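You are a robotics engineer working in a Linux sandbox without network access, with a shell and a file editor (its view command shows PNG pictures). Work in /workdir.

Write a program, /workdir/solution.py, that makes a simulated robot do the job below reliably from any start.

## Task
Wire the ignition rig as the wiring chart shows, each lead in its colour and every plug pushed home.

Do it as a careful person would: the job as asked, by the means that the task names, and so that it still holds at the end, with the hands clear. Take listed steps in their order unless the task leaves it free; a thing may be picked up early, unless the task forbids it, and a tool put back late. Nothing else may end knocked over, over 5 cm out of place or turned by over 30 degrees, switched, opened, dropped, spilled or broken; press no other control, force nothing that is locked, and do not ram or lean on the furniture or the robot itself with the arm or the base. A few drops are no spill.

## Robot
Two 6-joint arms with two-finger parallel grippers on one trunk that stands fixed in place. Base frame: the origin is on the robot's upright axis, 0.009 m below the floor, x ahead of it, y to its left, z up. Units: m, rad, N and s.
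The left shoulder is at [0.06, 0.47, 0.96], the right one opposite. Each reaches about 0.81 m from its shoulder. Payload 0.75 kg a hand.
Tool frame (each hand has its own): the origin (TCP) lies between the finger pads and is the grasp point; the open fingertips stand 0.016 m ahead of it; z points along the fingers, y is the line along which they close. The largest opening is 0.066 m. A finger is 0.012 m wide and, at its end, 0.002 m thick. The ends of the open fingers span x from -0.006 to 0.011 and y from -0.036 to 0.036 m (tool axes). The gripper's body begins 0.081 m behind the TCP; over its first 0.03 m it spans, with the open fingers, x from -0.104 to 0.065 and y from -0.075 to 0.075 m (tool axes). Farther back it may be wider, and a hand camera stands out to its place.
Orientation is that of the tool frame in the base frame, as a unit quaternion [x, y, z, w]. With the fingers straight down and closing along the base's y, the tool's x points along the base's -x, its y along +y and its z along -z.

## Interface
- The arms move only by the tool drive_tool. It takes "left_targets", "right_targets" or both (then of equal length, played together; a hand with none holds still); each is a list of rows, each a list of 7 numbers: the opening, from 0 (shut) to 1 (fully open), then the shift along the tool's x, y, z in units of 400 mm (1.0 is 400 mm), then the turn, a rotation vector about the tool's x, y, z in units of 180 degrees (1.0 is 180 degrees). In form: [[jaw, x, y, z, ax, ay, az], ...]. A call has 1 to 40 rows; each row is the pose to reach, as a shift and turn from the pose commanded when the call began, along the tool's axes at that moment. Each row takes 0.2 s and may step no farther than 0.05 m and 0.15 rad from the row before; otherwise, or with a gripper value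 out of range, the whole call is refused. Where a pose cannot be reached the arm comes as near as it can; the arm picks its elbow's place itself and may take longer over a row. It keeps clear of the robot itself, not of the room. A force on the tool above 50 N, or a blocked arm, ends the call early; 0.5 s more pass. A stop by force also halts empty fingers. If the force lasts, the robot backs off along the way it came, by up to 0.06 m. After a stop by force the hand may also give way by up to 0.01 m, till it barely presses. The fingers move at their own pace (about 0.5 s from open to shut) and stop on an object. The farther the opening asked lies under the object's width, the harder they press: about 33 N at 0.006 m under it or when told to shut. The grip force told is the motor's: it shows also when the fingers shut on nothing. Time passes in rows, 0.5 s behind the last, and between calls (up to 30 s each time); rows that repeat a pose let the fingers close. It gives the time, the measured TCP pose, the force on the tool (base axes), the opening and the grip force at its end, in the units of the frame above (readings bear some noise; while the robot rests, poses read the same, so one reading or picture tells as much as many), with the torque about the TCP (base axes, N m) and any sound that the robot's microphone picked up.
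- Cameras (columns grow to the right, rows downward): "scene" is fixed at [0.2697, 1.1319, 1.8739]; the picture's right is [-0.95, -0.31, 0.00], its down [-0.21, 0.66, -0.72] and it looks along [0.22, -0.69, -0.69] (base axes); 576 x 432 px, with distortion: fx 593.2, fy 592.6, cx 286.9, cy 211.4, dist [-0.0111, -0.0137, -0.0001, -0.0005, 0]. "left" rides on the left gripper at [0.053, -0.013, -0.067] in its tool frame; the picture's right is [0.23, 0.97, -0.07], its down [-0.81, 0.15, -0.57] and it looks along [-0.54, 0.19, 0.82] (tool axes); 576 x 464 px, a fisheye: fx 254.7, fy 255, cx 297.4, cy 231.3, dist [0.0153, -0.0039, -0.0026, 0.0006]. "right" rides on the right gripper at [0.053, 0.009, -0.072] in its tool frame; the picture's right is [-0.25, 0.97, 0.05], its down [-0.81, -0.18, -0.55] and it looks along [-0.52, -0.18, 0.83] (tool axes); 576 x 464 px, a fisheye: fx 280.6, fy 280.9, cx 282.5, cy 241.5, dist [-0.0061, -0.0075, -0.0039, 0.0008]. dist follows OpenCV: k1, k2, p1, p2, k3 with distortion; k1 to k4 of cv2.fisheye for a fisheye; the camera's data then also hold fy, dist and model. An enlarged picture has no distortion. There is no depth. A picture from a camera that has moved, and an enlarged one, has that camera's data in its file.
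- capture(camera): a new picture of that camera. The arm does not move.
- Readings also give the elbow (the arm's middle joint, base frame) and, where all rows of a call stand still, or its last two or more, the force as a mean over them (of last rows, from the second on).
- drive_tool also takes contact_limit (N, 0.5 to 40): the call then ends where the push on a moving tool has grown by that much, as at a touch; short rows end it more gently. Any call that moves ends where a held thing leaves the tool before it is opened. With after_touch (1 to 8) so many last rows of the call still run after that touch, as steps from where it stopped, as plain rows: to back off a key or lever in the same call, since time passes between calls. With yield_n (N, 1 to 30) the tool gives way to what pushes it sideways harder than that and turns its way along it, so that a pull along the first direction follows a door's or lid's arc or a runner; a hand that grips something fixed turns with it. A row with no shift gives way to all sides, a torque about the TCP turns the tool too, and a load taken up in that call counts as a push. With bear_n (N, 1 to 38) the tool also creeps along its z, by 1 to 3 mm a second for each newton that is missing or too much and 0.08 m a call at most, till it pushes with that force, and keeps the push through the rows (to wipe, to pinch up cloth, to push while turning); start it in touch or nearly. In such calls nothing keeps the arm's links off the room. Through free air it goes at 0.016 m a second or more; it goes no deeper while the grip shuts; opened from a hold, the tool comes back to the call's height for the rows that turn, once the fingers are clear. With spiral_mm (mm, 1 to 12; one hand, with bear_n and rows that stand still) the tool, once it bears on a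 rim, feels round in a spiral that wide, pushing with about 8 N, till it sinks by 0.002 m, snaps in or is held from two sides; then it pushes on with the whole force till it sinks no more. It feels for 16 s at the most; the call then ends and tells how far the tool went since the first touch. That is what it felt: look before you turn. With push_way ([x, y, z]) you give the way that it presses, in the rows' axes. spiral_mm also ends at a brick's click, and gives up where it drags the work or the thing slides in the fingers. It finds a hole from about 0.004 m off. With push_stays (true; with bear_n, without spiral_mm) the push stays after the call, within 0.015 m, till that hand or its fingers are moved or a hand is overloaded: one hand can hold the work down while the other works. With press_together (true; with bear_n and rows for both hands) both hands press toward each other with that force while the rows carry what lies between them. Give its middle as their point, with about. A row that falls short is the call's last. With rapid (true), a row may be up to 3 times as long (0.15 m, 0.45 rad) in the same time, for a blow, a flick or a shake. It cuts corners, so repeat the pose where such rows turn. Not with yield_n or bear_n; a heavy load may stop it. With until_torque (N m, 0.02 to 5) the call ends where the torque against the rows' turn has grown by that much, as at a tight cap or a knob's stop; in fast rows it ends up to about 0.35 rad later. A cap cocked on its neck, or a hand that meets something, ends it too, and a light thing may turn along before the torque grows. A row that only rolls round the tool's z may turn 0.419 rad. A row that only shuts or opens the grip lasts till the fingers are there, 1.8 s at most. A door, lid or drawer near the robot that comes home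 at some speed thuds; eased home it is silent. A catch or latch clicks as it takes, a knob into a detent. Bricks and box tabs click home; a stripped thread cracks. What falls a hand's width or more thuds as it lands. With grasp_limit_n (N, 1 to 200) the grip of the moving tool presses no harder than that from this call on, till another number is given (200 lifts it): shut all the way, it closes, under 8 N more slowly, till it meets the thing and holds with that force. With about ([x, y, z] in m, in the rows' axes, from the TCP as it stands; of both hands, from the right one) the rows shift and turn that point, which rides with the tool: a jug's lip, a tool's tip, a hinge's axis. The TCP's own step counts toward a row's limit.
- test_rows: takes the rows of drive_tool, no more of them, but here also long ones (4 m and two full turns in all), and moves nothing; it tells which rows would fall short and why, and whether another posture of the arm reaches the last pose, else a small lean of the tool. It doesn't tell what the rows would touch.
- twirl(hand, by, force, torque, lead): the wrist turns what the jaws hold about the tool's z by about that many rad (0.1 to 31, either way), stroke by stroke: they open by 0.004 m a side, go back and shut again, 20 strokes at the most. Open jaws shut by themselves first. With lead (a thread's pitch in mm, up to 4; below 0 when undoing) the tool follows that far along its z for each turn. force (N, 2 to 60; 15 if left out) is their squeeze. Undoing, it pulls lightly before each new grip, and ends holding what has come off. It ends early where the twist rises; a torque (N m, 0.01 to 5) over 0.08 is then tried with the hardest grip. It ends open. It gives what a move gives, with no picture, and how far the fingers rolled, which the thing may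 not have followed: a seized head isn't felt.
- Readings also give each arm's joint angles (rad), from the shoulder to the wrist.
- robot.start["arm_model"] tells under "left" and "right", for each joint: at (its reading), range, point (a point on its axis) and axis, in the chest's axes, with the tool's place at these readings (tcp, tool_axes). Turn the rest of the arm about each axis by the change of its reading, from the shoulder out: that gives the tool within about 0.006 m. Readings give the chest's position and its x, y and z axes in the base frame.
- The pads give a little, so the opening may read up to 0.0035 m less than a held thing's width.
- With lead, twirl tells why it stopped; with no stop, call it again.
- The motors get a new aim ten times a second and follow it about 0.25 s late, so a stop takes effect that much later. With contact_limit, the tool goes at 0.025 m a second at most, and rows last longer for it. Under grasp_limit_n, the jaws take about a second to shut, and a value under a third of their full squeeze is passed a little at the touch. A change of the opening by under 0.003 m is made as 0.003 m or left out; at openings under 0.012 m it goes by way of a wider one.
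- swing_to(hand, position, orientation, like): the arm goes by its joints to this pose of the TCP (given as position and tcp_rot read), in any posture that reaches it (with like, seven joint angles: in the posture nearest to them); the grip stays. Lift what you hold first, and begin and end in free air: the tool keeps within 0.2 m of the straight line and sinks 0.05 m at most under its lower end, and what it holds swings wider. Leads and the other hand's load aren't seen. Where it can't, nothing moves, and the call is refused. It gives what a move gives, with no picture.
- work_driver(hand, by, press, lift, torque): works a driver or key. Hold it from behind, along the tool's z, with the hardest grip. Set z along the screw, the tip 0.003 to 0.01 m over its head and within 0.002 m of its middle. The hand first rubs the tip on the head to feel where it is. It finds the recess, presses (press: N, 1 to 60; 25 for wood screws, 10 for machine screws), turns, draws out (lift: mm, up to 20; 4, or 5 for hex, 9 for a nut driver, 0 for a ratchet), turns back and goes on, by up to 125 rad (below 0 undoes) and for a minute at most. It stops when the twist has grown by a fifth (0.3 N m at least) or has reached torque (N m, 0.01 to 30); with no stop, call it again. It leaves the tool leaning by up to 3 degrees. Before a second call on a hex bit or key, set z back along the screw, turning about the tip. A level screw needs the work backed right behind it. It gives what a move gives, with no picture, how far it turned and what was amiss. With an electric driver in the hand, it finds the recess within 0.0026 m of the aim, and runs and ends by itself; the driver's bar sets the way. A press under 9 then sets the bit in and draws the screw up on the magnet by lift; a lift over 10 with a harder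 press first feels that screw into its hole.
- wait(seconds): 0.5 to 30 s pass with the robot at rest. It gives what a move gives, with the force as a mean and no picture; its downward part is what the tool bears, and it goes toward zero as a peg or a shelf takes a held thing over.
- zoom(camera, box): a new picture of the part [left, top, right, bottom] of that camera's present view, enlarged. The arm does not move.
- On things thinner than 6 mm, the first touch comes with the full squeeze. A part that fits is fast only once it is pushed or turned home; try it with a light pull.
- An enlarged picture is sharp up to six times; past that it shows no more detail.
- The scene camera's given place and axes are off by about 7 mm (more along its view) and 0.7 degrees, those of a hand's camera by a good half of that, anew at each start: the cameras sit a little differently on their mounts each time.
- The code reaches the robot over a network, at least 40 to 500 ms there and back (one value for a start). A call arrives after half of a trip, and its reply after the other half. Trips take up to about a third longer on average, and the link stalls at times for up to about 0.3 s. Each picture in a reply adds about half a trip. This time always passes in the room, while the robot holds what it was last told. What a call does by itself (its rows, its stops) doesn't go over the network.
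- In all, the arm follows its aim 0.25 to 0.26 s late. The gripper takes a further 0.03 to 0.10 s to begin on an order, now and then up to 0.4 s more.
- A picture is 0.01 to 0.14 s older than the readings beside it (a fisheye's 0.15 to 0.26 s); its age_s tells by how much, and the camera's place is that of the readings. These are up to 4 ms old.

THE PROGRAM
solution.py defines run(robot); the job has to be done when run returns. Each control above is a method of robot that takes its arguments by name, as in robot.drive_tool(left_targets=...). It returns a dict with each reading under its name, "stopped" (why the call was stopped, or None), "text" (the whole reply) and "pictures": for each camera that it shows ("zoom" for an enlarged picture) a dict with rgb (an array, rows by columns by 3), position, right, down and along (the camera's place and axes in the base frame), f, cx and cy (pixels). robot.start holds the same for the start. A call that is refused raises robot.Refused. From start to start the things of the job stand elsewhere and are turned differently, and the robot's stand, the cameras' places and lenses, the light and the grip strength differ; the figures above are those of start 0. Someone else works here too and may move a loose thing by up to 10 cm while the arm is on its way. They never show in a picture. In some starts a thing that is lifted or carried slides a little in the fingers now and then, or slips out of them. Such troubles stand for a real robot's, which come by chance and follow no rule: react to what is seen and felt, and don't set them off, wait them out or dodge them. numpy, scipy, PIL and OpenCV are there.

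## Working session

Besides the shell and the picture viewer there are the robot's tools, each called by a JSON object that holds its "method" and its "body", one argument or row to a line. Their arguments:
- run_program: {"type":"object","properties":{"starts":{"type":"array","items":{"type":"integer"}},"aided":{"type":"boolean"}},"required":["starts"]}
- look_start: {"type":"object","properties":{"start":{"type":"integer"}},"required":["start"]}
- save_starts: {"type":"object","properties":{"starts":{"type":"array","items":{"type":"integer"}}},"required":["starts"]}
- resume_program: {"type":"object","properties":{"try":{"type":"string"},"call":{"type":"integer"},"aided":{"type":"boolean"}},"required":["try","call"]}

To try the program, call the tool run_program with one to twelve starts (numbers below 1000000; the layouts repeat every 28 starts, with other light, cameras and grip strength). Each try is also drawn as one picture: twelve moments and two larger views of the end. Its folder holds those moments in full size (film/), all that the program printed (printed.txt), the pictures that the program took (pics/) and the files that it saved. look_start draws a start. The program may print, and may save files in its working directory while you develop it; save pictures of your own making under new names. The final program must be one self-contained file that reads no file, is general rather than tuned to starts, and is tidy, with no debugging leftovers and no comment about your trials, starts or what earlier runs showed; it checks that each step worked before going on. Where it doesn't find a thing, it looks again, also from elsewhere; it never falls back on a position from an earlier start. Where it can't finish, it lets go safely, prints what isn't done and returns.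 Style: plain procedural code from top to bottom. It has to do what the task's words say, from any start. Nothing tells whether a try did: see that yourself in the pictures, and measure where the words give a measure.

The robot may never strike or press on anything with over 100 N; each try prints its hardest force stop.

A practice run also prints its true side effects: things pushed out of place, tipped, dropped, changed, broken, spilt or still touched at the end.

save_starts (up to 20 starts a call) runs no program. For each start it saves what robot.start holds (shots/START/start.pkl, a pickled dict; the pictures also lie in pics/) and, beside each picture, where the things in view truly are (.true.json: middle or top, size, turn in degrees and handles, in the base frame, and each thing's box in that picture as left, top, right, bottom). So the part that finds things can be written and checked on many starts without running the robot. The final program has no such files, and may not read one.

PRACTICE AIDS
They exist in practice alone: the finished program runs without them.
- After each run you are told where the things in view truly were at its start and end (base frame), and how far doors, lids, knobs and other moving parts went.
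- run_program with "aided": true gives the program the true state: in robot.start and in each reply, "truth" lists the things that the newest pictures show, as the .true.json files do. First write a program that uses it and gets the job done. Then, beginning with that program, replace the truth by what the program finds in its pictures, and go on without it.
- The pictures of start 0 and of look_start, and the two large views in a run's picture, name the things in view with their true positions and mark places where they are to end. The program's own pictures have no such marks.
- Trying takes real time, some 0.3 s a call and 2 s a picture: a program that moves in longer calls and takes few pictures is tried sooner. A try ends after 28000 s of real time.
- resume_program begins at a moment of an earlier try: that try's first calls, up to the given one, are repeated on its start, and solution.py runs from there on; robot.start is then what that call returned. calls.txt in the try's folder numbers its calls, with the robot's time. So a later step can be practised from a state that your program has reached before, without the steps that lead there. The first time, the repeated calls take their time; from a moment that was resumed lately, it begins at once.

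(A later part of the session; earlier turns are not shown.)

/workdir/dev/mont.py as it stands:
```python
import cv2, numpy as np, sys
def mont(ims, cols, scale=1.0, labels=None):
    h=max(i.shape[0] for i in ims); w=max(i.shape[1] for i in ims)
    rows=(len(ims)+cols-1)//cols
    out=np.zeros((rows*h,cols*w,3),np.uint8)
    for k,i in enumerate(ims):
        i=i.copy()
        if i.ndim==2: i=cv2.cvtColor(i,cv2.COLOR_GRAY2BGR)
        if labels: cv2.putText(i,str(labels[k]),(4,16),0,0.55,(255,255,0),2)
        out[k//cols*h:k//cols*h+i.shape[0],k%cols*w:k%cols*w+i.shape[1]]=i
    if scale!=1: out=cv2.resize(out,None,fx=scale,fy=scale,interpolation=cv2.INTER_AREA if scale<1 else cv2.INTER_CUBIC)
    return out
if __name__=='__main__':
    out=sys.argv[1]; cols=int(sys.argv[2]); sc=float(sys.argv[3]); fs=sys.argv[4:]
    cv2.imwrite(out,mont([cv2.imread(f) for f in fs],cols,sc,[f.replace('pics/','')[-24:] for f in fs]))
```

View /workdir/runs/025_start162/film.png

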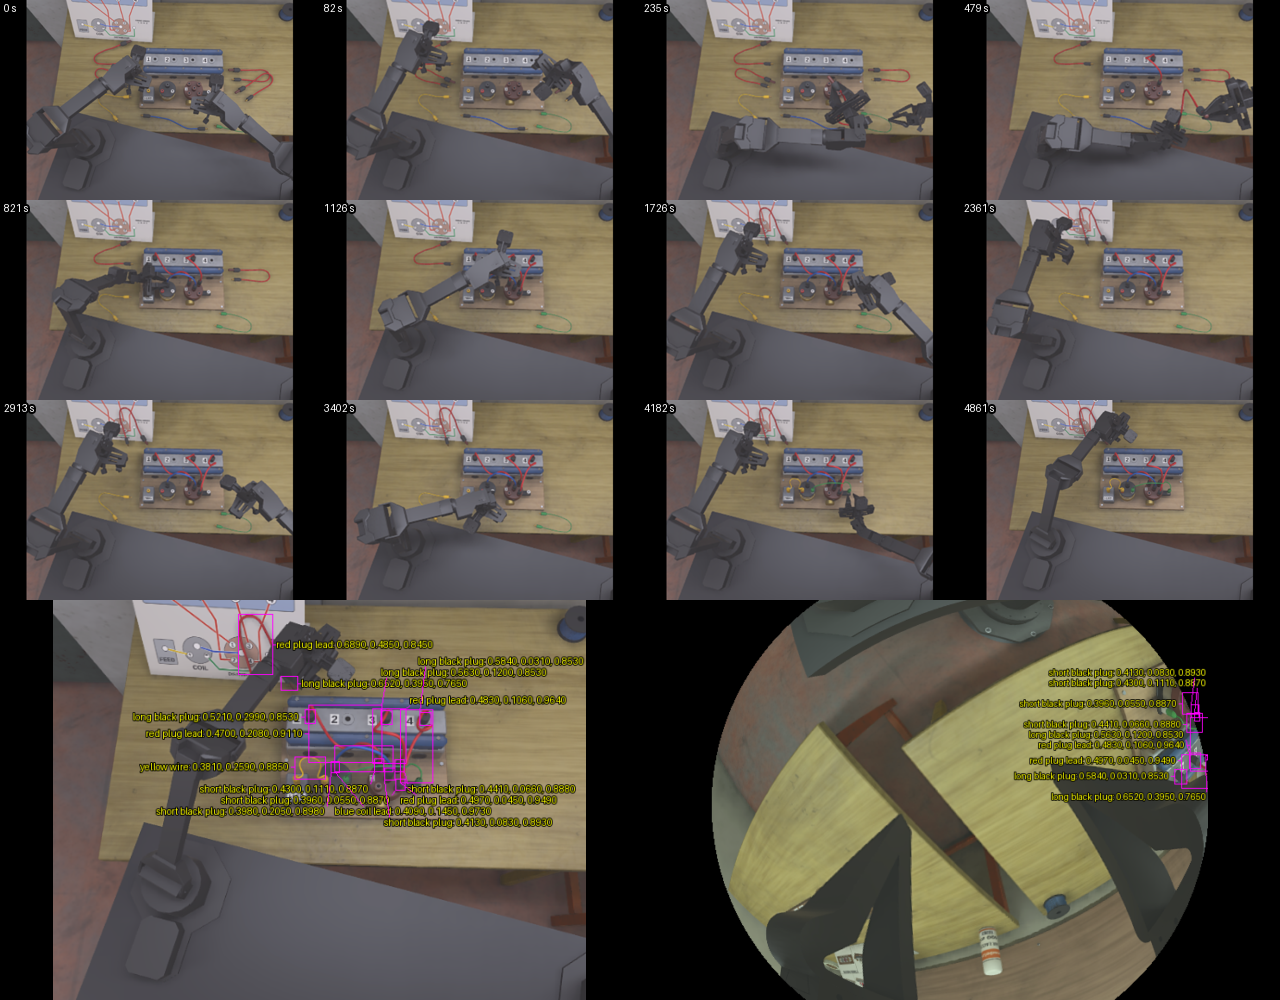

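```bash
cd /workdir && sed -n 252,292p runs/025_start162/log.txt | cut -c1-200; cd dev && python views.py 025_start162 480 565 5 300; ls ../runs/025_start162/film | head -20; cat views.py | head -40
```

```text
[476 1123s r1707] MARK wire red
[476 1123s r1707] MARK find_plug 
[478 1126s r1711]   rig [0.5485 0.1757 0.7376 0.2475 1.0421]
[481 1132s r1717]   seen [('yellow', 'bullet', 0.98), ('red', 'short', 0.95)]
[481 1132s r1718] MARK pick_up left
[492 1150s r1733]  hold left 0.81 26.6 0.3 28.5 phi 54.1 short open 14.8 bite 9.0 proud/shallow 19.1 5.7
[493 1152s r1736] MARK hold_up left
[495 1160s r1751]  hold left 0.83 26.6 0.6 28.5 phi 54.3 short open 14.8 bite 8.9 proud/shallow 19.1 5.8
[495 1160s r1751] MARK lay_down left
[495 1160s r1751] MARK hold_up left
[501 1186s r1799] MARK find_plug 
[503 1191s r1810]   rig [0.5485 0.1757 0.7376 0.2475 1.0421]
[506 1197s r1823]   seen [('yellow', 'bullet', 0.98)]
[509 1203s r1834]   seen [('yellow', 'bullet', 0.84)]
[512 1210s r1850]   seen [('green', 'bullet', 0.75), ('yellow', 'bullet', 0.73)]
[515 1222s r1871]   seen []
[518 1227s r1882]   seen []
[521 1234s r1908] MARK pick_up left
[527 1256s r1943] TROUBLE a plug is no longer where it was seen ['next_step', 'pick_up']
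[527 1256s r1943] MARK recover 
[535 1277s r1972] MARK find_plug 
[537 1280s r1979]   rig [0.5485 0.1757 0.7376 0.2475 1.0421]
[540 1287s r1991]   seen [('yellow', 'bullet', 0.95)]
[543 1292s r2002]   seen [('yellow', 'bullet', 0.93), ('yellow', 'bullet', 0.84)]
[546 1299s r2016]   seen [('green', 'bullet', 0.85), ('green', 'bullet', 0.83), ('red', 'short', 0.66)]
[548 1310s r2031] TEXT ['heard: thud, thud']
[549 1310s r2035]   seen []
[552 1317s r2046]   seen []
[558 1337s r2085] MARK pick_up left
[562 1356s r2097] TROUBLE a plug is no longer where it was seen ['next_step', 'pick_up']
[562 1356s r2097] MARK recover 
[569 1373s r2107] MARK find_plug 
[571 1376s r2110]   rig [0.5485 0.1757 0.7376 0.2475 1.0421]
[577 1398s r2137]   seen [('yellow', 'bullet', 0.98), ('yellow', 'bullet', 0.95)]
[581 1411s r2147]   seen [('yellow', 'bullet', 0.87), ('yellow', 'bullet', 0.86)]
[584 1418s r2152]   seen []
[587 1425s r2174]   seen [('red', 'short', 0.76), ('red', 'long', 0.69)]
[591 1446s r2189]   seen []
[598 1476s r2225] MARK pick_up left
[602 1492s r2237] TROUBLE a plug is no longer where it was seen ['next_step', 'pick_up']
[602 1492s r2237] MARK recover 
00_0s.png
01_82s.png
02_235s.png
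03_479s.png
04_821s.png
05_1126s.png
06_1726s.png
07_2361s.png
08_2913s.png
09_3402s.png
10_4182s.png
11_4861s.png
# usage: views.py run from to [cols scale] [who filter]
from util import *
run,a,b=sys.argv[1],int(sys.argv[2]),int(sys.argv[3])
cols=int(sys.argv[4]) if len(sys.argv)>4 else 4
side=int(sys.argv[5]) if len(sys.argv)>5 else 320
flt=sys.argv[6] if len(sys.argv)>6 else ''
ims=[]
for r in recs(run,'view'):
    if a<=r['n']<=b and (not flt or any(f in r['who'][:1] for f in flt.split(','))):
        im=cv2.imdecode(r['view']['rgb'],1);s=side/max(im.shape[:2]);im=cv2.resize(im,None,fx=s,fy=s,interpolation=cv2.INTER_AREA)
        c=np.zeros((side,side,3),np.uint8);c[:im.shape[0],:im.shape[1]]=np.clip(im*1.25,0,255)[:side,:side]
        cv2.putText(c,'%d %s %s'%(r['n'],r['view']['hand'][0],r['who'][0]),(3,14),0,.5,(0,255,255),1,cv2.LINE_AA);ims.append(c)
while len(ims)%cols: ims.append(ims[0]*0)
save('views',np.vstack([np.hstack(ims[i:i+cols]) for i in range(0,len(ims),cols)]))
```

View /workdir/v/views.png

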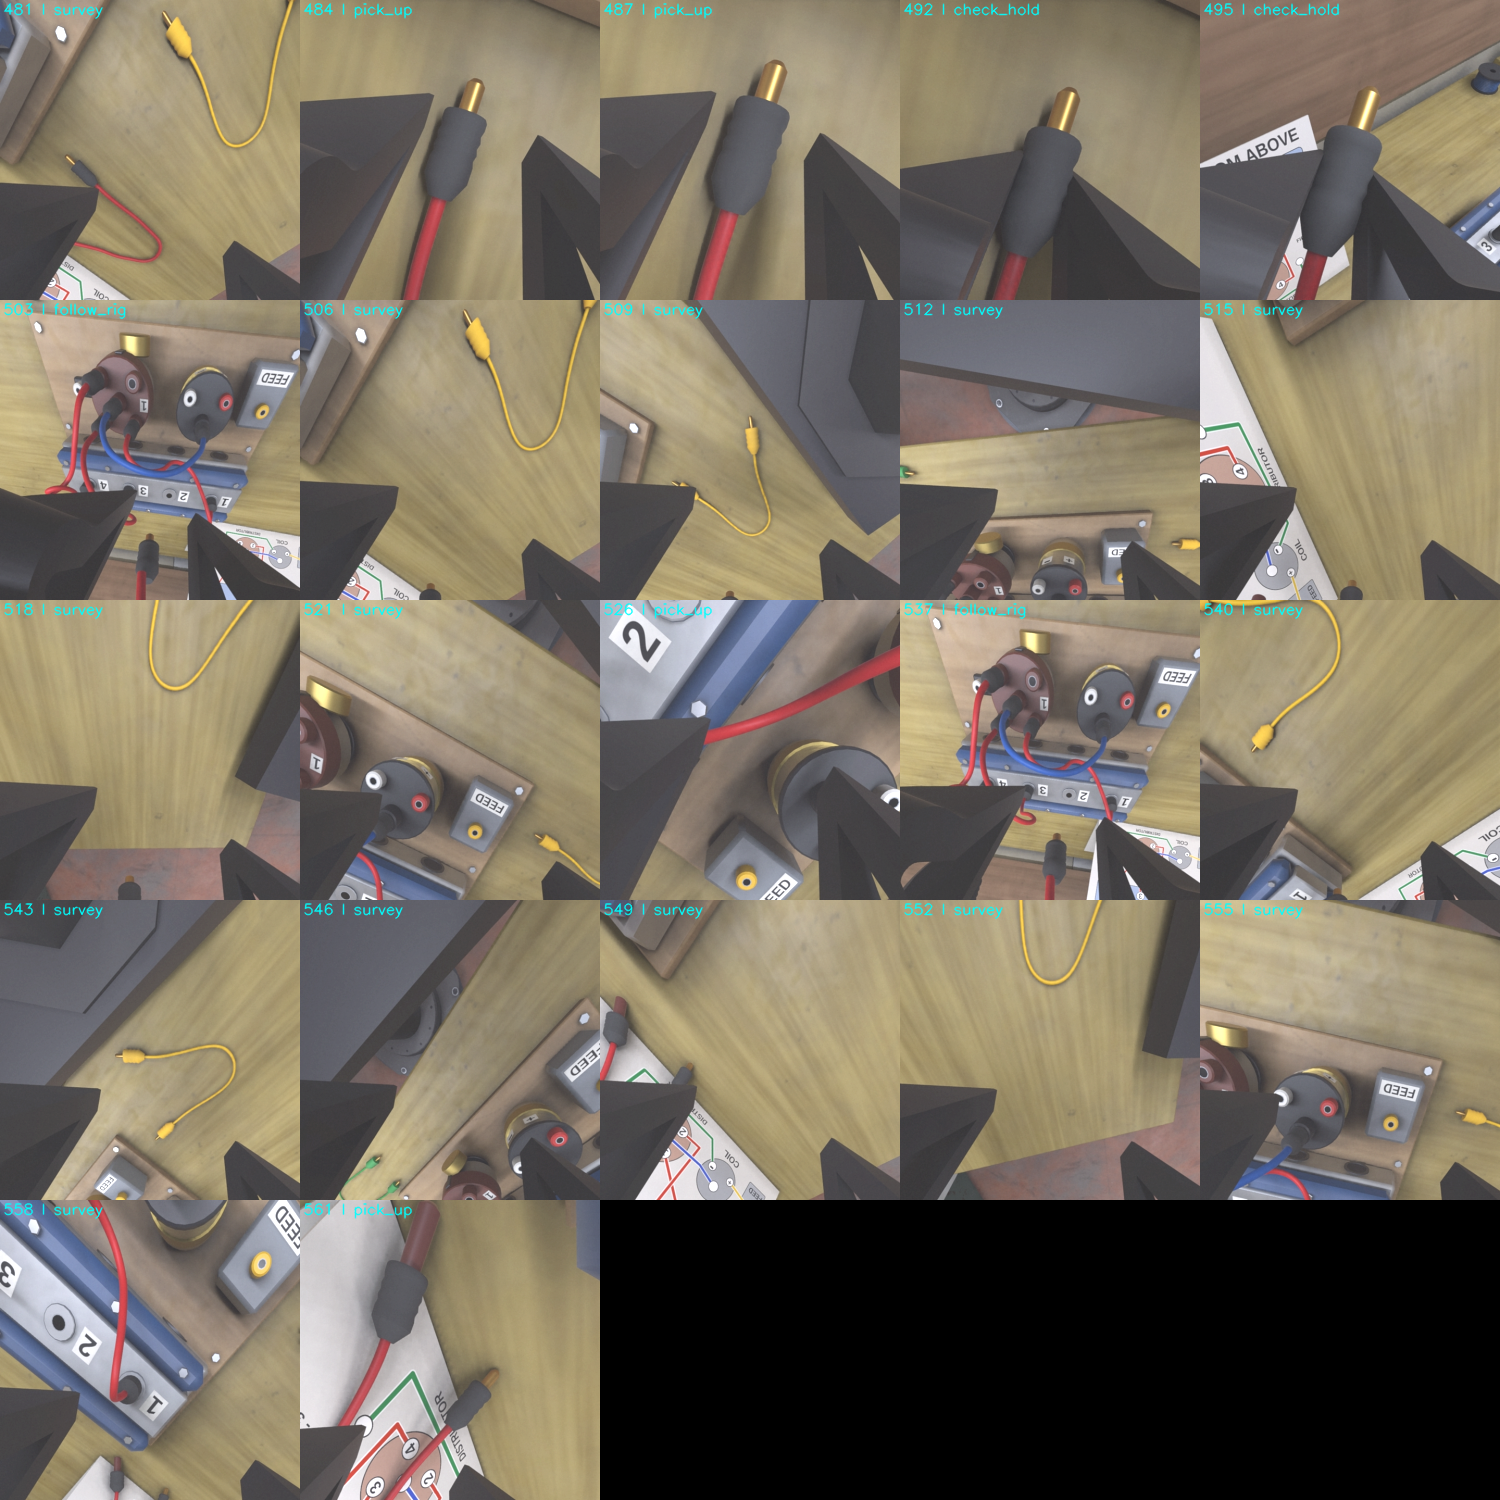

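```bash
cd /workdir/dev && cat path.py; python path.py 025_start162 490 503 left; cat util.py
```

```text
# path.py RUN a b hand : tool poses in the rig's frame
from util import *
S=source();run,a,b,h=sys.argv[1],int(sys.argv[2]),int(sys.argv[3]),sys.argv[4]
last=None
for r in recs(run):
    if r['kind']=='mark' and r['n']<=a: restore(S,r)
    if r['kind']=='call' and a<=r['n']<=b:
        p=r['reply'];S.take_readings(p);T=np.linalg.inv(S.pose(S.about(2,S.job['rig'][3]),S.job['rig'][:3]))@S.tool_pose(h)
        if last is None or np.abs(T-last).max()>.004: print(r['n'],(T[:3,3]*1000).round().astype(int),'z',T[:3,2].round(2),'x',T[:3,0].round(2),np.round(p[h+'_wrist_force']).astype(int),round(p[h+'_opening']*1000))
        last=T
490 [ 19 295  17] z [-0.02 -0.59 -0.8 ] x [-0.03 -0.8   0.59] [4 2 2] 22
491 [ 19 294  17] z [-0.02 -0.6  -0.8 ] x [-0.03 -0.8   0.6 ] [4 1 2] 15
493 [ 13 297  67] z [-0.02 -0.6  -0.8 ] x [-0.03 -0.8   0.6 ] [ 9  1 -6] 15
494 [ 49 347 486] z [ 0.66 -0.66 -0.36] x [ 0.07 -0.43  0.9 ] [ 2  1 -4] 15
496 [-11 276 399] z [ 0.26 -0.9  -0.36] x [ 0.34 -0.27  0.9 ] [1 1 2] 15
497 [-77 323 282] z [ 0.35 -0.6  -0.72] x [-0.03 -0.78  0.63] [7 4 2] 15
498 [-143  370  165] z [ 0.25 -0.25 -0.93] x [-0.57 -0.82  0.07] [0 2 4] 15
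499 [-207  417   48] z [ 0.01 -0.   -1.  ] x [-0.99 -0.15 -0.01] [3 0 4] 15
500 [-208  417   48] z [ 0. -0. -1.] x [-0.99 -0.14 -0.  ] [ 1 -1  3] 35
501 [-210  419  116] z [-0.  0. -1.] x [-0.99 -0.15  0.  ] [ 0  1 -6] 35
502 [-167   40  368] z [ 0.25 -0.06 -0.97] x [-0.94  0.24 -0.26] [-6  9 -6] 35
import sys,pickle,cv2,numpy as np,glob
sys.path.insert(0,'/workdir/dev')
from mont import mont
def load(run):
    st,L=pickle.load(open(f'/workdir/runs/{run}/log.pkl','rb'))
    for r in L:
        for p in r['pictures'].values(): p['rgb']=cv2.imdecode(p['rgb'],1)
    return st,L
def save(name,im): cv2.imwrite(f'/workdir/v/{name}.png',im[...,::-1] if im.ndim==3 else im)
def recs(run,kind=None):
    out=[]
    with open(glob.glob(f'/workdir/runs/{run}*/log.pkl')[0] if '_' not in run else f'/workdir/runs/{run}/log.pkl','rb') as f:
        while True:
            try: r=pickle.load(f)
            except EOFError: break
            if kind is None or r['kind']==kind: out.append(r)
    return out
def source(extra=()):
    import types
    m=types.ModuleType('S');txt=''.join(open(f).read() for f in sorted(glob.glob('/workdir/src/*.py'))+list(extra))
    open('/tmp/S.py','w').write(txt);exec(compile(txt,'/tmp/S.py','exec'),m.__dict__);return m
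def restore(S,r):
    import copy
    j,a=copy.deepcopy(r['state']);S.job.clear();S.job.update(j);S.arms.clear();S.arms.update(a)
    if 'view' in r:
        v=dict(r['view']);v['hands']=[(np.linalg.inv(S.tool_pose(h))@v['pose'],a[h]['opening']) for h in a];v['rgb']=cv2.imdecode(v['rgb'],1);return S.prepared(v)
np.set_printoptions(precision=4,suppress=True,linewidth=200)
def draw(S,v,plugs,gain=1.2):
    im=np.clip(v['rgb']*gain,0,255).astype(np.uint8)
    for p in plugs:
        _,uv,_=S.plug_outline(v,p['kind'],p['pose'],.0012)
        for u in uv: cv2.circle(im,tuple(np.rint(u*8).astype(int)),6,(0,255,255),-1,cv2.LINE_AA,3)
        if len(uv): cv2.putText(im,'%s %s %.2f'%(p.get('colour',''),p['kind'][0],p['fit']),tuple((uv.mean(0)+[10,-10]).astype(int)),0,.5,(255,255,255),1,cv2.LINE_AA)
    return im
```

```bash
cd /workdir && cat src/55_room.py
```

```text
# ---------------------------------------------------------------- keeping clear

# The rig's parts as upright blocks: middle x and y, half length and width, radius of the corners, top.
BLOCKS = np.array([(-67.5, 0, 143, 201, 0, 22), (0, 0, 67, 187, 0, 104), (46, 0, 14, 180, 0, 114),
                   (-46, 0, 14, 180, 0, 114), (-162.5, 158.6, 32, 25, 0, 73), (-148.4, 71.6, 0, 0, 37, 120),
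                   (-148.4, -46.1, 0, 0, 43, 114), (-198, -46.1, 10, 17, 0, 72), (-148.4, -108, 10, 20, 0, 70),
                   *[(x * 1000, y * 1000, 0, 0, 8, z * 1000) for x, y, z in SOCKETS.values()]]) / 1000

# Balls (x, y, z and radius) that fill a finger, with y counted from its pad, and the rest of the hand.
FINGER = np.array([(-4, 1.5, 14, 2.5), (2.5, 1.5, 14, 2.5), (9, 1.5, 14, 2.5), (-7, 2.5, 5, 3.5), (2, 2.5, 5, 3.5),
                   (11, 2.5, 5, 3.5), (-10, 3, -6, 4.5), (2, 4, -6, 5), (13, 3, -6, 4.5), (-14, 4, -19, 6),
                   (1, 6, -19, 7), (16, 4, -19, 6), (-18, 5, -33, 8), (0, 8, -33, 10), (19, 5, -33, 8),
                   (-21, 8, -47, 11), (0, 10, -47, 13), (21, 8, -47, 11), (-14, 10, -63, 18), (14, 10, -63, 18)]) / 1000
PALM = np.array([*[(x, y, -89, 18) for x in (-6, 6) for y in range(-64, 65, 16)], (-45, 0, -125, 24),
                 *[(x, y, z, 19) for x, z in ((-72, -120), (-100, -112), (-108, -132)) for y in (-9, 9)],
                 (32, 0, -100, 16), (0, 0, -125, 38), (0, 0, -160, 36), (0, 0, -200, 42)]) / 1000

# A lead's length, how long it hangs, and the length over which it bends under its plug's weight.
LEADS = {"red": (0.32, 0.245, 0.05), "blue": (0.245, 0.215, 0.08), "yellow": (0.255, 0.248, 0.04),
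         "green": (0.3, 0.292, 0.04)}
PAULI = np.array([[[0, 1], [1, 0]], [[0, -1j], [1j, 0]], [[1, 0], [0, -1]]])


def hand_balls(hand):
    """The balls that fill a hand and its camera, in the tool frame."""
    finger = FINGER + [0, max(arms[hand]["jaw"], arms[hand]["opening"]) / 2, 0, 0]
    return np.vstack([finger, finger * [1, -1, 1, 1], PALM, [*placed(mount_of(hand), -UP * 0.013), 0.017]])


def balls(hand, q):
    """Middles and radii of the balls that fill a hand and its forearm."""
    elbow, wrist, _ = chain(hand, q + arms[hand]["errors"][:6])
    parts = hand_balls(hand)
    forearm = wrist[..., None, :] + (elbow - wrist)[..., None, :] * np.linspace(0.12, 1, 8)[:, None]
    return np.concatenate([placed(tool_pose(hand, q), parts[:, :3]), forearm], axis=-2), np.append(parts[:, 3], [0.042] * 8)


def room_at(points, plugged=None):
    """How far points are from the bench, the rig, its plugs, the chart and the robot's trunk."""
    plugs = [(*SOCKETS[name][:2], 0, 0, plug["radius"], SOCKETS[name][2] + plug["length"] - plug["pin"] - 0.004)
             for name in plugged or job["plugged"] for plug in [PLUGS[plug_for(name)]]]
    blocks = np.vstack([BLOCKS, *plugs]) * size()
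    local = (points - job["rig"][:3]) @ about(2, job["rig"][3])
    x, y, z = np.moveaxis(local, -1, 0)
    chart = np.maximum.reduce([0.11 - x + 0.25 * z, -y, z - 0.33])
    trunk = np.maximum(points[..., 0] - 0.17, points[..., 2] - 0.86)
    room = np.minimum(np.minimum.reduce([z, chart, trunk]), 0.09)
    near = (z < 0.27) & (np.abs(y) < 0.3) & (np.abs(x + 0.07) < 0.25)
    beside = length(np.maximum(np.abs(local[near][:, None, :2] - blocks[:, :2]) - blocks[:, 2:4], 0)) - blocks[:, 4]
    above = z[near][:, None] - blocks[:, 5]
    away = np.hypot(np.maximum(beside, 0), np.maximum(above, 0)) + np.minimum(np.maximum(beside, above), 0)
    room[near] = np.minimum(room[near], away.min(axis=1))
    return room


def apart(middles, radii, others, other_radii):
    """The least distance between two sets of balls."""
    squares = np.sum(others ** 2, axis=-1)[..., None, :] - 2 * middles @ np.swapaxes(others, -1, -2)
    if np.ndim(other_radii) == 0:
        squares = squares.min(axis=-1, keepdims=True, initial=1.0)
    distances = np.sqrt(np.abs(squares + np.sum(middles ** 2, axis=-1)[..., None]))
    return np.min(distances - radii[:, None] - other_radii, axis=(-1, -2))


def room_for(hand, q):
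    middles, radii = balls(hand, q)
    return (room_at(middles) - radii).min(axis=-1)


def held_pose(hand, q=None):
    return tool_pose(hand, q) @ arms[hand]["holds"]["pose"]


def tail_of(kind, T):
    """Where the lead leaves a plug, and which way."""
    return placed(T, -UP * measure(kind, "length")), -T[..., :3, 2]


def holders():
    return [hand for hand in HANDS if arms[hand]["holds"]]


def all_holds():
    return {hand: arms[hand]["holds"] for hand in holders()}


def lead_ends(postures, holds=None):
    """The tails of the lead in work, for its plugs that are in a hand or in a socket."""
    return ([tail_of(hold["kind"], tool_pose(hand, postures.get(hand)) @ hold["pose"])
             for hand, hold in (holds or all_holds()).items()]
            + [tail_of(plug_for(name), seat_of(name)) for name in job["sockets"] if name in job["plugged"]])


def hanging_end(end):
    """About where a lead that hangs from one tail has its other."""
    (place, way), (_, reach, bend) = end, LEADS[job["colour"]]
    half = angle_between(way, -UP)[..., None] / 2
    drop = reach * size() - 2 * bend * (1 - np.cos(half))
    return place + unit(way * [1, 1, 0]) * 2 * bend * np.sin(half) - UP * drop, UP


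def bow_length(ends, handle):
    (a, from_a), (b, from_b) = ends
    return (length(b - a) + length(b - a + (from_b - from_a) * np.asarray(handle)[..., None])) / 2 + handle


def bow(colour, ends):
    """Points along a lead that bows from one tail to the other."""
    (a, from_a), (b, from_b) = ends
    handle = 0.05
    for _ in range(6):
        handle = np.maximum(handle + 0.8 * (LEADS[colour][0] * size() - bow_length(ends, handle)), 0.02)
    corners = np.stack(np.broadcast_arrays(a, a + from_a * handle[..., None], b + from_b * handle[..., None], b), axis=-2)
    t = np.linspace(0, 1, 19)[:, None]
    return np.hstack([(1 - t) ** 3, 3 * t * (1 - t) ** 2, 3 * t * t * (1 - t), t ** 3]) @ corners


def sail(points):
    """A lead's points and more between them and its chord: what reaches in there may catch the lead."""
    chord = np.linspace(points[..., 0, :], points[..., -1, :], points.shape[-2], axis=-2)
    return np.concatenate([points] + [(chord + (points - chord) * share)[..., 3:-3:2, :] for share in (0.65, 0.3)], axis=-2)


def arch(socket):
    """Points along and under a socket's lead when both its plugs are home."""
    colour, partner = lead_of(socket)
    return sail(bow(colour, [tail_of(plug_for(name), seat_of(name)) for name in (socket, partner)]))


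def lead_from(ends):
    """Points along the lead in work when it has these ends, with its plug if one hangs free."""
    if len(ends) == 2:
        return bow(job["colour"], ends)
    place, way = hanging_end(ends[0])
    place = place + job["hangs off"]
    return np.concatenate([bow(job["colour"], [ends[0], (place, way)]), place[..., None, :] - UP * [[0.025], [0.05]]],
                          axis=-2)


def spinor(hand, q):
    """The tool's orientation as a complex 2 by 2 matrix, which unlike a rotation matrix tells a full turn from none."""
    U = np.eye(2)
    for axis, angle in zip((2, 1, 1, 2, 1, 2), np.moveaxis(q, -1, 0)[..., None, None]):
        half = angle / 2 * (1 if axis == 1 else -SIDE[hand])
        U = U @ (np.cos(half) * np.eye(2) - 1j * np.sin(half) * PAULI[axis])
    return U


def twisted(twist, before, after, holds=None):
    """What becomes of the lead's twist (rad) as the hands go from some postures to others. A free end untwists it."""
    holds = holds or all_holds()
    if not holds or len(lead_ends({}, holds)) != 2:
        return 0.0
    carried = []
    for postures in (before, after):
        ends = lead_ends(postures, holds)
        first, second = [*(spinor(hand, postures.get(hand, arms[hand]["q"])) for hand in holds), np.eye(2)][:2]
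        along = unit(np.diff(bow(job["colour"], ends)[..., ::3, :], axis=-2))
        for way in (ends[0][1], *np.moveaxis(along, -2, 0), -ends[1][1]):
            first = (np.eye(2) + np.tensordot(way, PAULI, 1)) @ first
        carried.append(np.linalg.inv(second) @ first)
    return 2 * np.angle(np.exp(0.5j * twist) * np.sum(carried[0].conj() * carried[1], axis=(-1, -2)))


def twist_cost(twist):
    """A lead that is twisted by much more than a quarter turn throws loops."""
    return 0.7 * np.maximum(np.abs(twist) - 0.8, 0) ** 2


def past_palm(hand, q, lead):
    """How far a lead passes from the body of a hand, on which it could get caught."""
    middles, radii = balls(hand, q)
    return apart(middles[..., 2 * len(FINGER):, :], radii[2 * len(FINGER):], lead, 0)


def rooms_of(postures, hands=None):
    """The room that the arms have from things, each other and the lead they hold, and that lead's slack."""
    hands = hands or list(postures)
    rooms = [room_for(hand, postures[hand]) for hand in hands]
    rooms += [room_at(held_pose(hand, postures[hand])[..., None, :3, 3])[..., 0] for hand in hands if arms[hand]["holds"]]
    postures = {hand: postures.get(hand, arms[hand]["q"]) for hand in HANDS}
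    rooms.append(apart(*balls("left", postures["left"]), *balls("right", postures["right"])) - 0.005)
    ends = lead_ends(postures)
    for k, hand in enumerate(holders()):
        if hand in hands:
            rooms.append(past_palm(hand, postures[hand], lead_from(ends)) + 0.005)
            if len(ends) == 2:
                place, way = ends[1 - k]
                rooms += [unwound(hand, postures[hand], unit(place + way * by - ends[k][0])) for by in (0, 0.08)]
                rooms.append(LEADS[job["colour"]][0] * size() - bow_length(ends, 0.055))
            else:
                rooms.append(unwound(hand, postures[hand], -UP))
    return np.array(np.broadcast_arrays(*rooms))


def room_for_both(postures, hands=None):
    return rooms_of(postures, hands).min(axis=0)


def unwound(hand, q, onward):
    """How far a lead that runs on this way is from passing to the pin's side and winding round the fingers."""
    pin_side = tool_pose(hand, q)[..., :3, 0] * np.sign(arms[hand]["holds"]["pose"][0, 2])
    return 0.1 * (0.6 - dot(onward, pin_side))


def room_from_leads(hand, q):
    """The room that an arm has from the leads on the rig and from one that only the other hand holds."""
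    middles, radii = balls(hand, q)
    leads = job["leads"]
    if arms[hand]["holds"]:
        middles = np.concatenate([middles, placed(held_pose(hand, q), -UP * [[0.005], [0.025]])], axis=-2)
        radii = np.append(radii, [0.005, 0.01])
    elif holders():
        leads = np.vstack([leads, sail(lead_from(lead_ends({})))])
    return apart(middles, radii, leads, 0.004)


def room_for_lead(ends):
    """The room that the rig and its leads leave round the lead in work."""
    points = lead_from(ends)
    points[..., 2] = np.maximum(points[..., 2], bench() + 0.06)
    return np.minimum(room_at(points).min(axis=-1), apart(points, np.zeros(points.shape[-2]), job["leads"], 0))


def ways_along(stops, count):
    return {hand: np.vstack([way_between(hand, a[hand], b[hand], np.linspace(0, 1, count))
                             for a, b in zip(stops, stops[1:])]) for hand in stops[0]}


def route_cost(stops):
    """What a route through these postures costs, a little for its length and much for any lack of room, and if it is clear."""
    ways = ways_along(stops, 25)
    rooms = rooms_of(ways)
    least, at_ends = rooms.min(axis=1), np.minimum(rooms[:, 0], rooms[:, -1])
    cost = 500 * np.maximum(np.minimum(at_ends, 0.02) - 0.002 - least, 0).sum()
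    for hand, way in ways.items():
        steps = length(np.diff(tool_pose(hand, way)[:, :3, 3], axis=0)) + 0.05 * length(np.diff(way, axis=0))
        risk = 300 * np.maximum(0.03 - room_from_leads(hand, way), 0)
        if arms[hand]["holds"]:
            ends = lead_ends(ways)
            risk += 100 * np.maximum(0.06 / len(ends) - room_for_lead(ends), 0)
            risk += 600 * np.maximum(0.015 - past_palm(hand, way, sail(lead_from(ends))), 0)
        cost += steps @ (1 + risk[1:])
    return cost, least.min() > min(0.006, at_ends.min() - 0.002) and np.all(least > np.minimum(0.002, at_ends - 0.002))


def route_to(goals, start=None):
    """The stops of a route to these postures that keeps clear of things, or None."""
    start = start or {hand: arms[hand]["q"] for hand in goals}
    best = [start, goals]
    cost, clear = route_cost(best)
    direct = sum(length(gap(tool_pose(hand, start[hand]), tool_pose(hand, q))[:3]) + 0.05 * length(q - start[hand])
                 for hand, q in goals.items())
    if direct < 0.008:
        return []
    random = job["chance"]
    for attempt in range(600):
        if clear and cost < direct * 1.1 + 0.02 + attempt * 0.005:
            break
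        stops, scatter = best[1:-1], 0.03
        if attempt % 2 == 0 or not stops:
            stops, scatter = [{hand: way_between(hand, start[hand], q, [np.clip(share + random.normal(0, 0.15), 0, 1)])[0]
                               for hand, q in goals.items()} for share in ([0.5], [0.15, 0.85])[attempt % 4 // 2]], 0.07
        stops = [{hand: joints_for(hand, shifted(tool_pose(hand, q), random.normal(UP * (scatter - 0.03) * 1.5, scatter)))
                  for hand, q in stop.items()} for stop in stops]
        if all(ease_of(hand, q) > 0 for stop in stops for hand, q in stop.items()):
            other_cost, other_clear = route_cost([start, *stops, goals])
            if other_cost < cost:
                best, cost, clear = [start, *stops, goals], other_cost, other_clear
    return best[1:] if clear else None


def follow(route, pace):
    """Go along a route, in short legs where a lead might hang on a hand. An arm that is held back returns to the start."""
    if route is None:
        raise Trouble("no clear way was found for the arms")
    if not route:
        return
    stops, count = [{hand: arms[hand]["q"] for hand in route[0]}, *route], 60
    ways, risky, gone = ways_along(stops, count), 0, 0
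    for hand, way in ways.items():
        room = room_from_leads(hand, way)
        steps = length(np.gradient(placed(tool_pose(hand, way), PALM[:, :3]), axis=0)).max(axis=1)
        risky = np.maximum(risky, steps * (room < 0.12) * (np.minimum.accumulate(room) < 0.025))
    for k, step in enumerate(risky):
        leg, share = divmod(k, count)
        gone += step
        if share == count - 1 or (gone > 0.04 and risky[k:(leg + 1) * count].sum() > 0.01):
            gone, give = 0, 0.012 if risky[:k].any() and not set(ways) & set(holders()) else 0.02
            try:
                move({hand: way[k] for hand, way in ways.items()}, pace, give)
            except Caught:
                for stop in stops[leg::-1]:
                    move(stop, 0.4)
                raise


def travel(goals, pace=1.0):
    """Take one hand or both to these postures."""
    follow(route_to(goals), pace)


def retire(hand):
    """Take an empty hand to its rest; from among leads, first straight out by the way that frees it soonest."""
    rest = {hand: rest_posture(hand)}
    if room_from_leads(hand, arms[hand]["q"]) < 0.025:
        ways = np.array([unit(heading(turn) + UP * rise) for turn in TURNS[::3] for rise in (-0.3, 0, 0.4, 1, 3)])
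        q = joints_for(hand, shifted(tool_pose(hand), ways[:, None] * np.linspace(0, 0.1, 11)[:, None]))
        room, ease = room_for_both({hand: q}), ease_of(hand, q)
        free = np.cumprod((ease >= np.minimum(ease[:, :1], -0.05)) & (room > np.minimum(room[:, :1], 0.008) - 0.002), axis=1)
        last = free.sum(axis=1) - 1
        q = np.where(free[..., None], q, q[np.arange(len(q)), last][:, None])
        merit = 100 * np.minimum(room_from_leads(hand, q), 0.05).mean(axis=1) + 0.2 * last
        for _ in range(4):
            k = best_of(merit, "draw a hand out")
            onward = route_to(rest, {hand: q[k, -1]})
            try:
                follow(None if onward is None else [{hand: q[k, -1]}, *onward], 0.7)
                return
            except Trouble as trouble:
                print("Another way out is tried: %s." % trouble)
                merit -= 10 * np.maximum(1.2 - angle_between(ways, ways[k]), 0)
    travel(rest)


def merits(hand, poses, least):
    """Postures for choices (first axis) of several stages (second axis), and how good each choice is."""
    q = joints_for(hand, poses)
    ease = ease_of(hand, q).min(axis=1)
    merit = np.full(len(q), -np.inf)
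    able = (ease > 0) & (np.ptp(q, axis=1).max(axis=1) < 1.5)
    if able.any():
        room = (room_for(hand, q[able]) - least).min(axis=1)
        merit[able] = np.where(room > 0, 3 * room / (np.abs(room) + 0.005) + np.minimum(ease[able], 0.35) * 4
                               + 40 * np.minimum(room_from_leads(hand, q[able]), 0.03).mean(axis=1)
                               - 0.1 * length(q[able, 0] - arms[hand]["q"]), -np.inf)
    return q, merit


def from_other_arm(hand, q):
    """What it takes from the merit of some choices that they come near the other arm."""
    room = apart(*balls(hand, q), *balls(OTHER[hand], arms[OTHER[hand]]["q"])).min(axis=1)
    return np.where(room > 0.015, 60 * np.minimum(room - 0.04, 0), -np.inf)


def best_of(merit, what):
    """The best choice; after setbacks, one of the better ones."""
    if not np.isfinite(merit).any():
        raise Trouble("there is no room to " + what)
    return np.argmax(merit + job["chance"].normal(0, 0.2 * min(job["setbacks"], 3), np.shape(merit)))


def travel_to_best(postures, merit, what, pace=1.0):
    """Take one hand or both to the best of some postures, with the way there taken into account; gives which."""
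    joints, choices, rest = np.hstack(list(postures.values())), [], merit.copy()
    while len(choices) < 12 and np.isfinite(rest).any():
        choices.append(rest.argmax())
        rest[length(joints - joints[choices[-1]]) < 0.7] = -np.inf
    start = {hand: arms[hand]["q"] for hand in postures}
    goals = [{hand: q[k] for hand, q in postures.items()} for k in choices]
    merit = merit[choices] - [0.3 * min(route_cost([start, goal])[0], 25) for goal in goals]
    for _ in range(4):
        k = best_of(merit, what)
        route, merit[k] = route_to(goals[k]), -np.inf
        if route is not None:
            break
    follow(route, pace)
    return choices[k]
```

```bash
cd /workdir; grep -n "" runs/025_start151/log.txt | sed -n '/\[25[0-9] /,/\[300 /p' | cut -c1-330 | head -40; cd dev; python path.py 025_start151 258 292 right; python views.py 025_start151 258 285 4 360
```

```text
114:[251 513s r793]   seen [('blue', 'short', 0.93), ('blue', 'short', 0.88), ('yellow', 'bullet', 0.69)]
115:[251 513s r794] MARK pick_up right
116:[269 546s r827] TEXT ['stopped in row 1 (right hand): the force on the tool passed its limit at 80 N (the readings are from after the stop); the commanded pose is now the measured one']
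117:[269 546s r827] RELAX right -2.6 0.0 0.9
118:[273 547s r829] TROUBLE the arm was stopped in row 1 (right hand): the force on the tool passed its limit at 80 N (the readings are from after the stop); the commanded pose is now the measured one ['next_step', 'pick_up', 'close_on', 'set_jaw', 'send', 'send']
119:[273 547s r829] MARK recover 
120:[280 563s r843] MARK find_plug 
121:[282 568s r847]   rig [ 0.5404 -0.059   0.7459  0.1824  0.9693]
122:[285 572s r858]   seen [('yellow', 'bullet', 0.78), ('yellow', 'bullet', 0.74), ('blue', 'short', 0.7)]
123:[285 572s r859] MARK pick_up left
124:[288 584s r867] TEXT ["left hand out of reach, approached as far as the arm can: row 8 (row 8: the arm would meet the robot's body; short by 0.008 m and 0.07 rad)"]
125:[288 584s r867] RELAX left -5.5 11.6 1.4
126:[301 593s r879]  hold left 0.78 30.4 -0.0 28.6 phi 66.6 short open 15.2 bite 2.9 proud/shallow 21.6 11.5
127:[302 595s r882] MARK hold_up left
128:[305 606s r903]  hold left 0.96 30.4 -0.3 28.6 phi 66.7 short open 15.2 bite 2.9 proud/shallow 21.6 11.5
129:[305 606s r903] MARK hand_over right
130:[308 616s r920]  hold left 0.92 30.4 -0.3 28.5 phi 66.9 short open 15.2 bite 2.8 proud/shallow 21.5 11.6
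131:[313 633s r940]   other ['0.95'] 1.2 -0.4 -0.8 -5.8 9.2 0.0
132:[316 636s r945]   other ['0.73'] -1.2 -0.9 -1.0 -6.3 7.0 0.0
133:[317 639s r947]  hold right  2.0 -0.0 9.7 phi 102.5 short open 5.6 bite 8.1 proud/shallow -15.5 5.4
134:[322 655s r967]  hold right  2.0 -0.0 9.7 phi 102.5 short open 5.6 bite 8.1 proud/shallow -15.5 5.4
135:[322 655s r967] MARK hand_over left
136:[324 661s r978]  hold right  2.0 -0.0 9.7 phi 102.5 short open 5.6 bite 8.1 proud/shallow -15.5 5.4
137:[329 678s r999]   other ['0.87'] 2.2 -4.1 0.9 38.6 -8.1 0.1
138:[331 681s r1002]   other ['0.89'] 1.8 -3.7 1.5 39.8 -10.6 0.1
139:[333 682s r1005]  hold left 0.91 31.2 -1.2 17.0 phi 64.9 short open 14.4 bite 14.8 proud/shallow 17.8 -0.4
140:[338 696s r1023]  hold left 0.82 31.7 -1.1 16.1 phi 66.2 short open 14.4 bite 15.2 proud/shallow 17.8 -0.8
141:[338 696s r1023] MARK take_hanging right
142:[339 698s r1025] MARK hold_up left
143:[344 719s r1058]  hold left 0.98 31.9 -0.7 15.6 phi 67.1 short open 14.1 bite 15.1 proud/shallow 17.8 -0.8
144:[348 724s r1072]   rest [0.3003 0.016  0.9155] [ 0.25 -0.32 -0.91]
145:[348 724s r1072]   hangs off blue 50.9 3.6 -0.4 tail (array([0.1501, 0.1324, 1.0916]), array([ 0.57  , -0.6856,  0.4528]))
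146:[353 732s r1083]   rest [0.2982 0.0159 0.9153] [ 0.27 -0.31 -0.91]
147:[357 736s r1089]   rest [0.2982 0.016  0.9155] [ 0.26 -0.31 -0.91]
148:[360 739s r1093]  hold right 0.88 29.7 -0.5 16.2 phi 64.4 short open 14.1 bite 15.2 proud/shallow 16.0 -0.8
149:[360 739s r1093] MARK bring_both right centre tower
150:[362 748s r1111]   twist 21
151:[362 748s r1111] MARK plug_in right centre tower
152:[363 750s r1116]   steer 14.5 -> 1.7 -3.1 12.8 F -5.4 -4.8 1.7
153:[364 750s r1118]  hold right 1.00 29.6 -0.4 16.3 phi 64.3 short open 14.8 bite 15.2 proud/shallow 16.0 -0.7
258 [-227 -117   29] z [ 0.39 -0.32 -0.87] x [ 0.14 -0.91  0.4 ] [-8 -5 18] 28
259 [-227 -117   29] z [ 0.39 -0.32 -0.86] x [ 0.14 -0.91  0.4 ] [-10  -2  25] 28
260 [-227 -117   29] z [ 0.39 -0.32 -0.86] x [ 0.14 -0.91  0.4 ] [-13  -7  26] 28
263 [-224 -116   30] z [ 0.4  -0.31 -0.86] x [ 0.14 -0.91  0.39] [-10  -9  25] 21
268 [-224 -116   30] z [ 0.39 -0.31 -0.87] x [ 0.14 -0.91  0.39] [-11  -6  33] 22
269 [-226 -113   30] z [ 0.39 -0.3  -0.87] x [ 0.14 -0.91  0.38] [-3  0  1] 18
272 [-224 -114   30] z [ 0.39 -0.31 -0.87] x [ 0.14 -0.91  0.39] [ 1  1 -1] 18
278 [-226 -114   30] z [ 0.39 -0.31 -0.87] x [ 0.14 -0.91  0.38] [-1 -3  0] 28
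279 [-254  -92   90] z [ 0.38 -0.3  -0.87] x [ 0.13 -0.92  0.38] [ 1 -1 -6] 28
280 [-273 -320  354] z [ 0.  0. -1.] x [-0.98  0.19  0.  ] [-1  0 -4] 28
```

View /workdir/v/views.png

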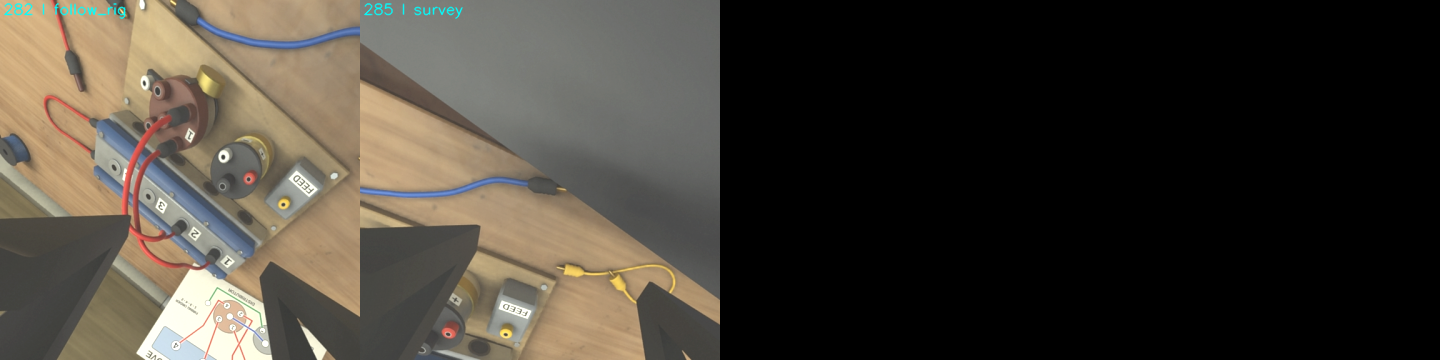

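```bash
cd /workdir/dev; python path.py 025_start151 251 259 right; cat pick.py; python views.py 025_start151 250 275 3 420
```

```text
252 [-273 -317  356] z [ 0.   -0.01 -1.  ] x [-0.98  0.18 -0.  ] [ 2 -1 -3] 24
254 [-233 -120   71] z [ 0.37 -0.33 -0.87] x [ 0.14 -0.9   0.4 ] [-2 -6  3] 29
256 [-229 -118   42] z [ 0.38 -0.32 -0.87] x [ 0.15 -0.9   0.4 ] [-4 -4  3] 29
258 [-227 -117   29] z [ 0.39 -0.32 -0.87] x [ 0.14 -0.91  0.4 ] [-8 -5 18] 28
259 [-227 -117   29] z [ 0.39 -0.32 -0.86] x [ 0.14 -0.91  0.4 ] [-10  -2  25] 28
# pick.py side cols RUN:n,n RUN:n ...
from util import *
side,cols=int(sys.argv[1]),int(sys.argv[2]);ims=[]
for a in sys.argv[3:]:
    run,ns=a.split(':');ns=[int(x) for x in ns.split(',')];V=[r for r in recs(run) if r['kind'] in('view','shot')]
    for n in ns:
        r=min(V,key=lambda r:abs(r['n']-n))
        im=cv2.imdecode(r['view']['rgb'],1);s=side/max(im.shape[:2]);im=cv2.resize(im,None,fx=s,fy=s,interpolation=cv2.INTER_AREA)
        c=np.zeros((side,side,3),np.uint8);c[:im.shape[0],:im.shape[1]]=np.clip(im*1.3,0,255)[:side,:side]
        cv2.putText(c,'%s %d %s %s'%(run[9:],r['n'],r['view']['hand'][0],r['who'][0]),(3,14),0,.5,(0,255,255),1,cv2.LINE_AA);ims.append(c)
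while len(ims)%cols: ims.append(ims[0]*0)
save('views',np.vstack([np.hstack(ims[i:i+cols]) for i in range(0,len(ims),cols)]))
```

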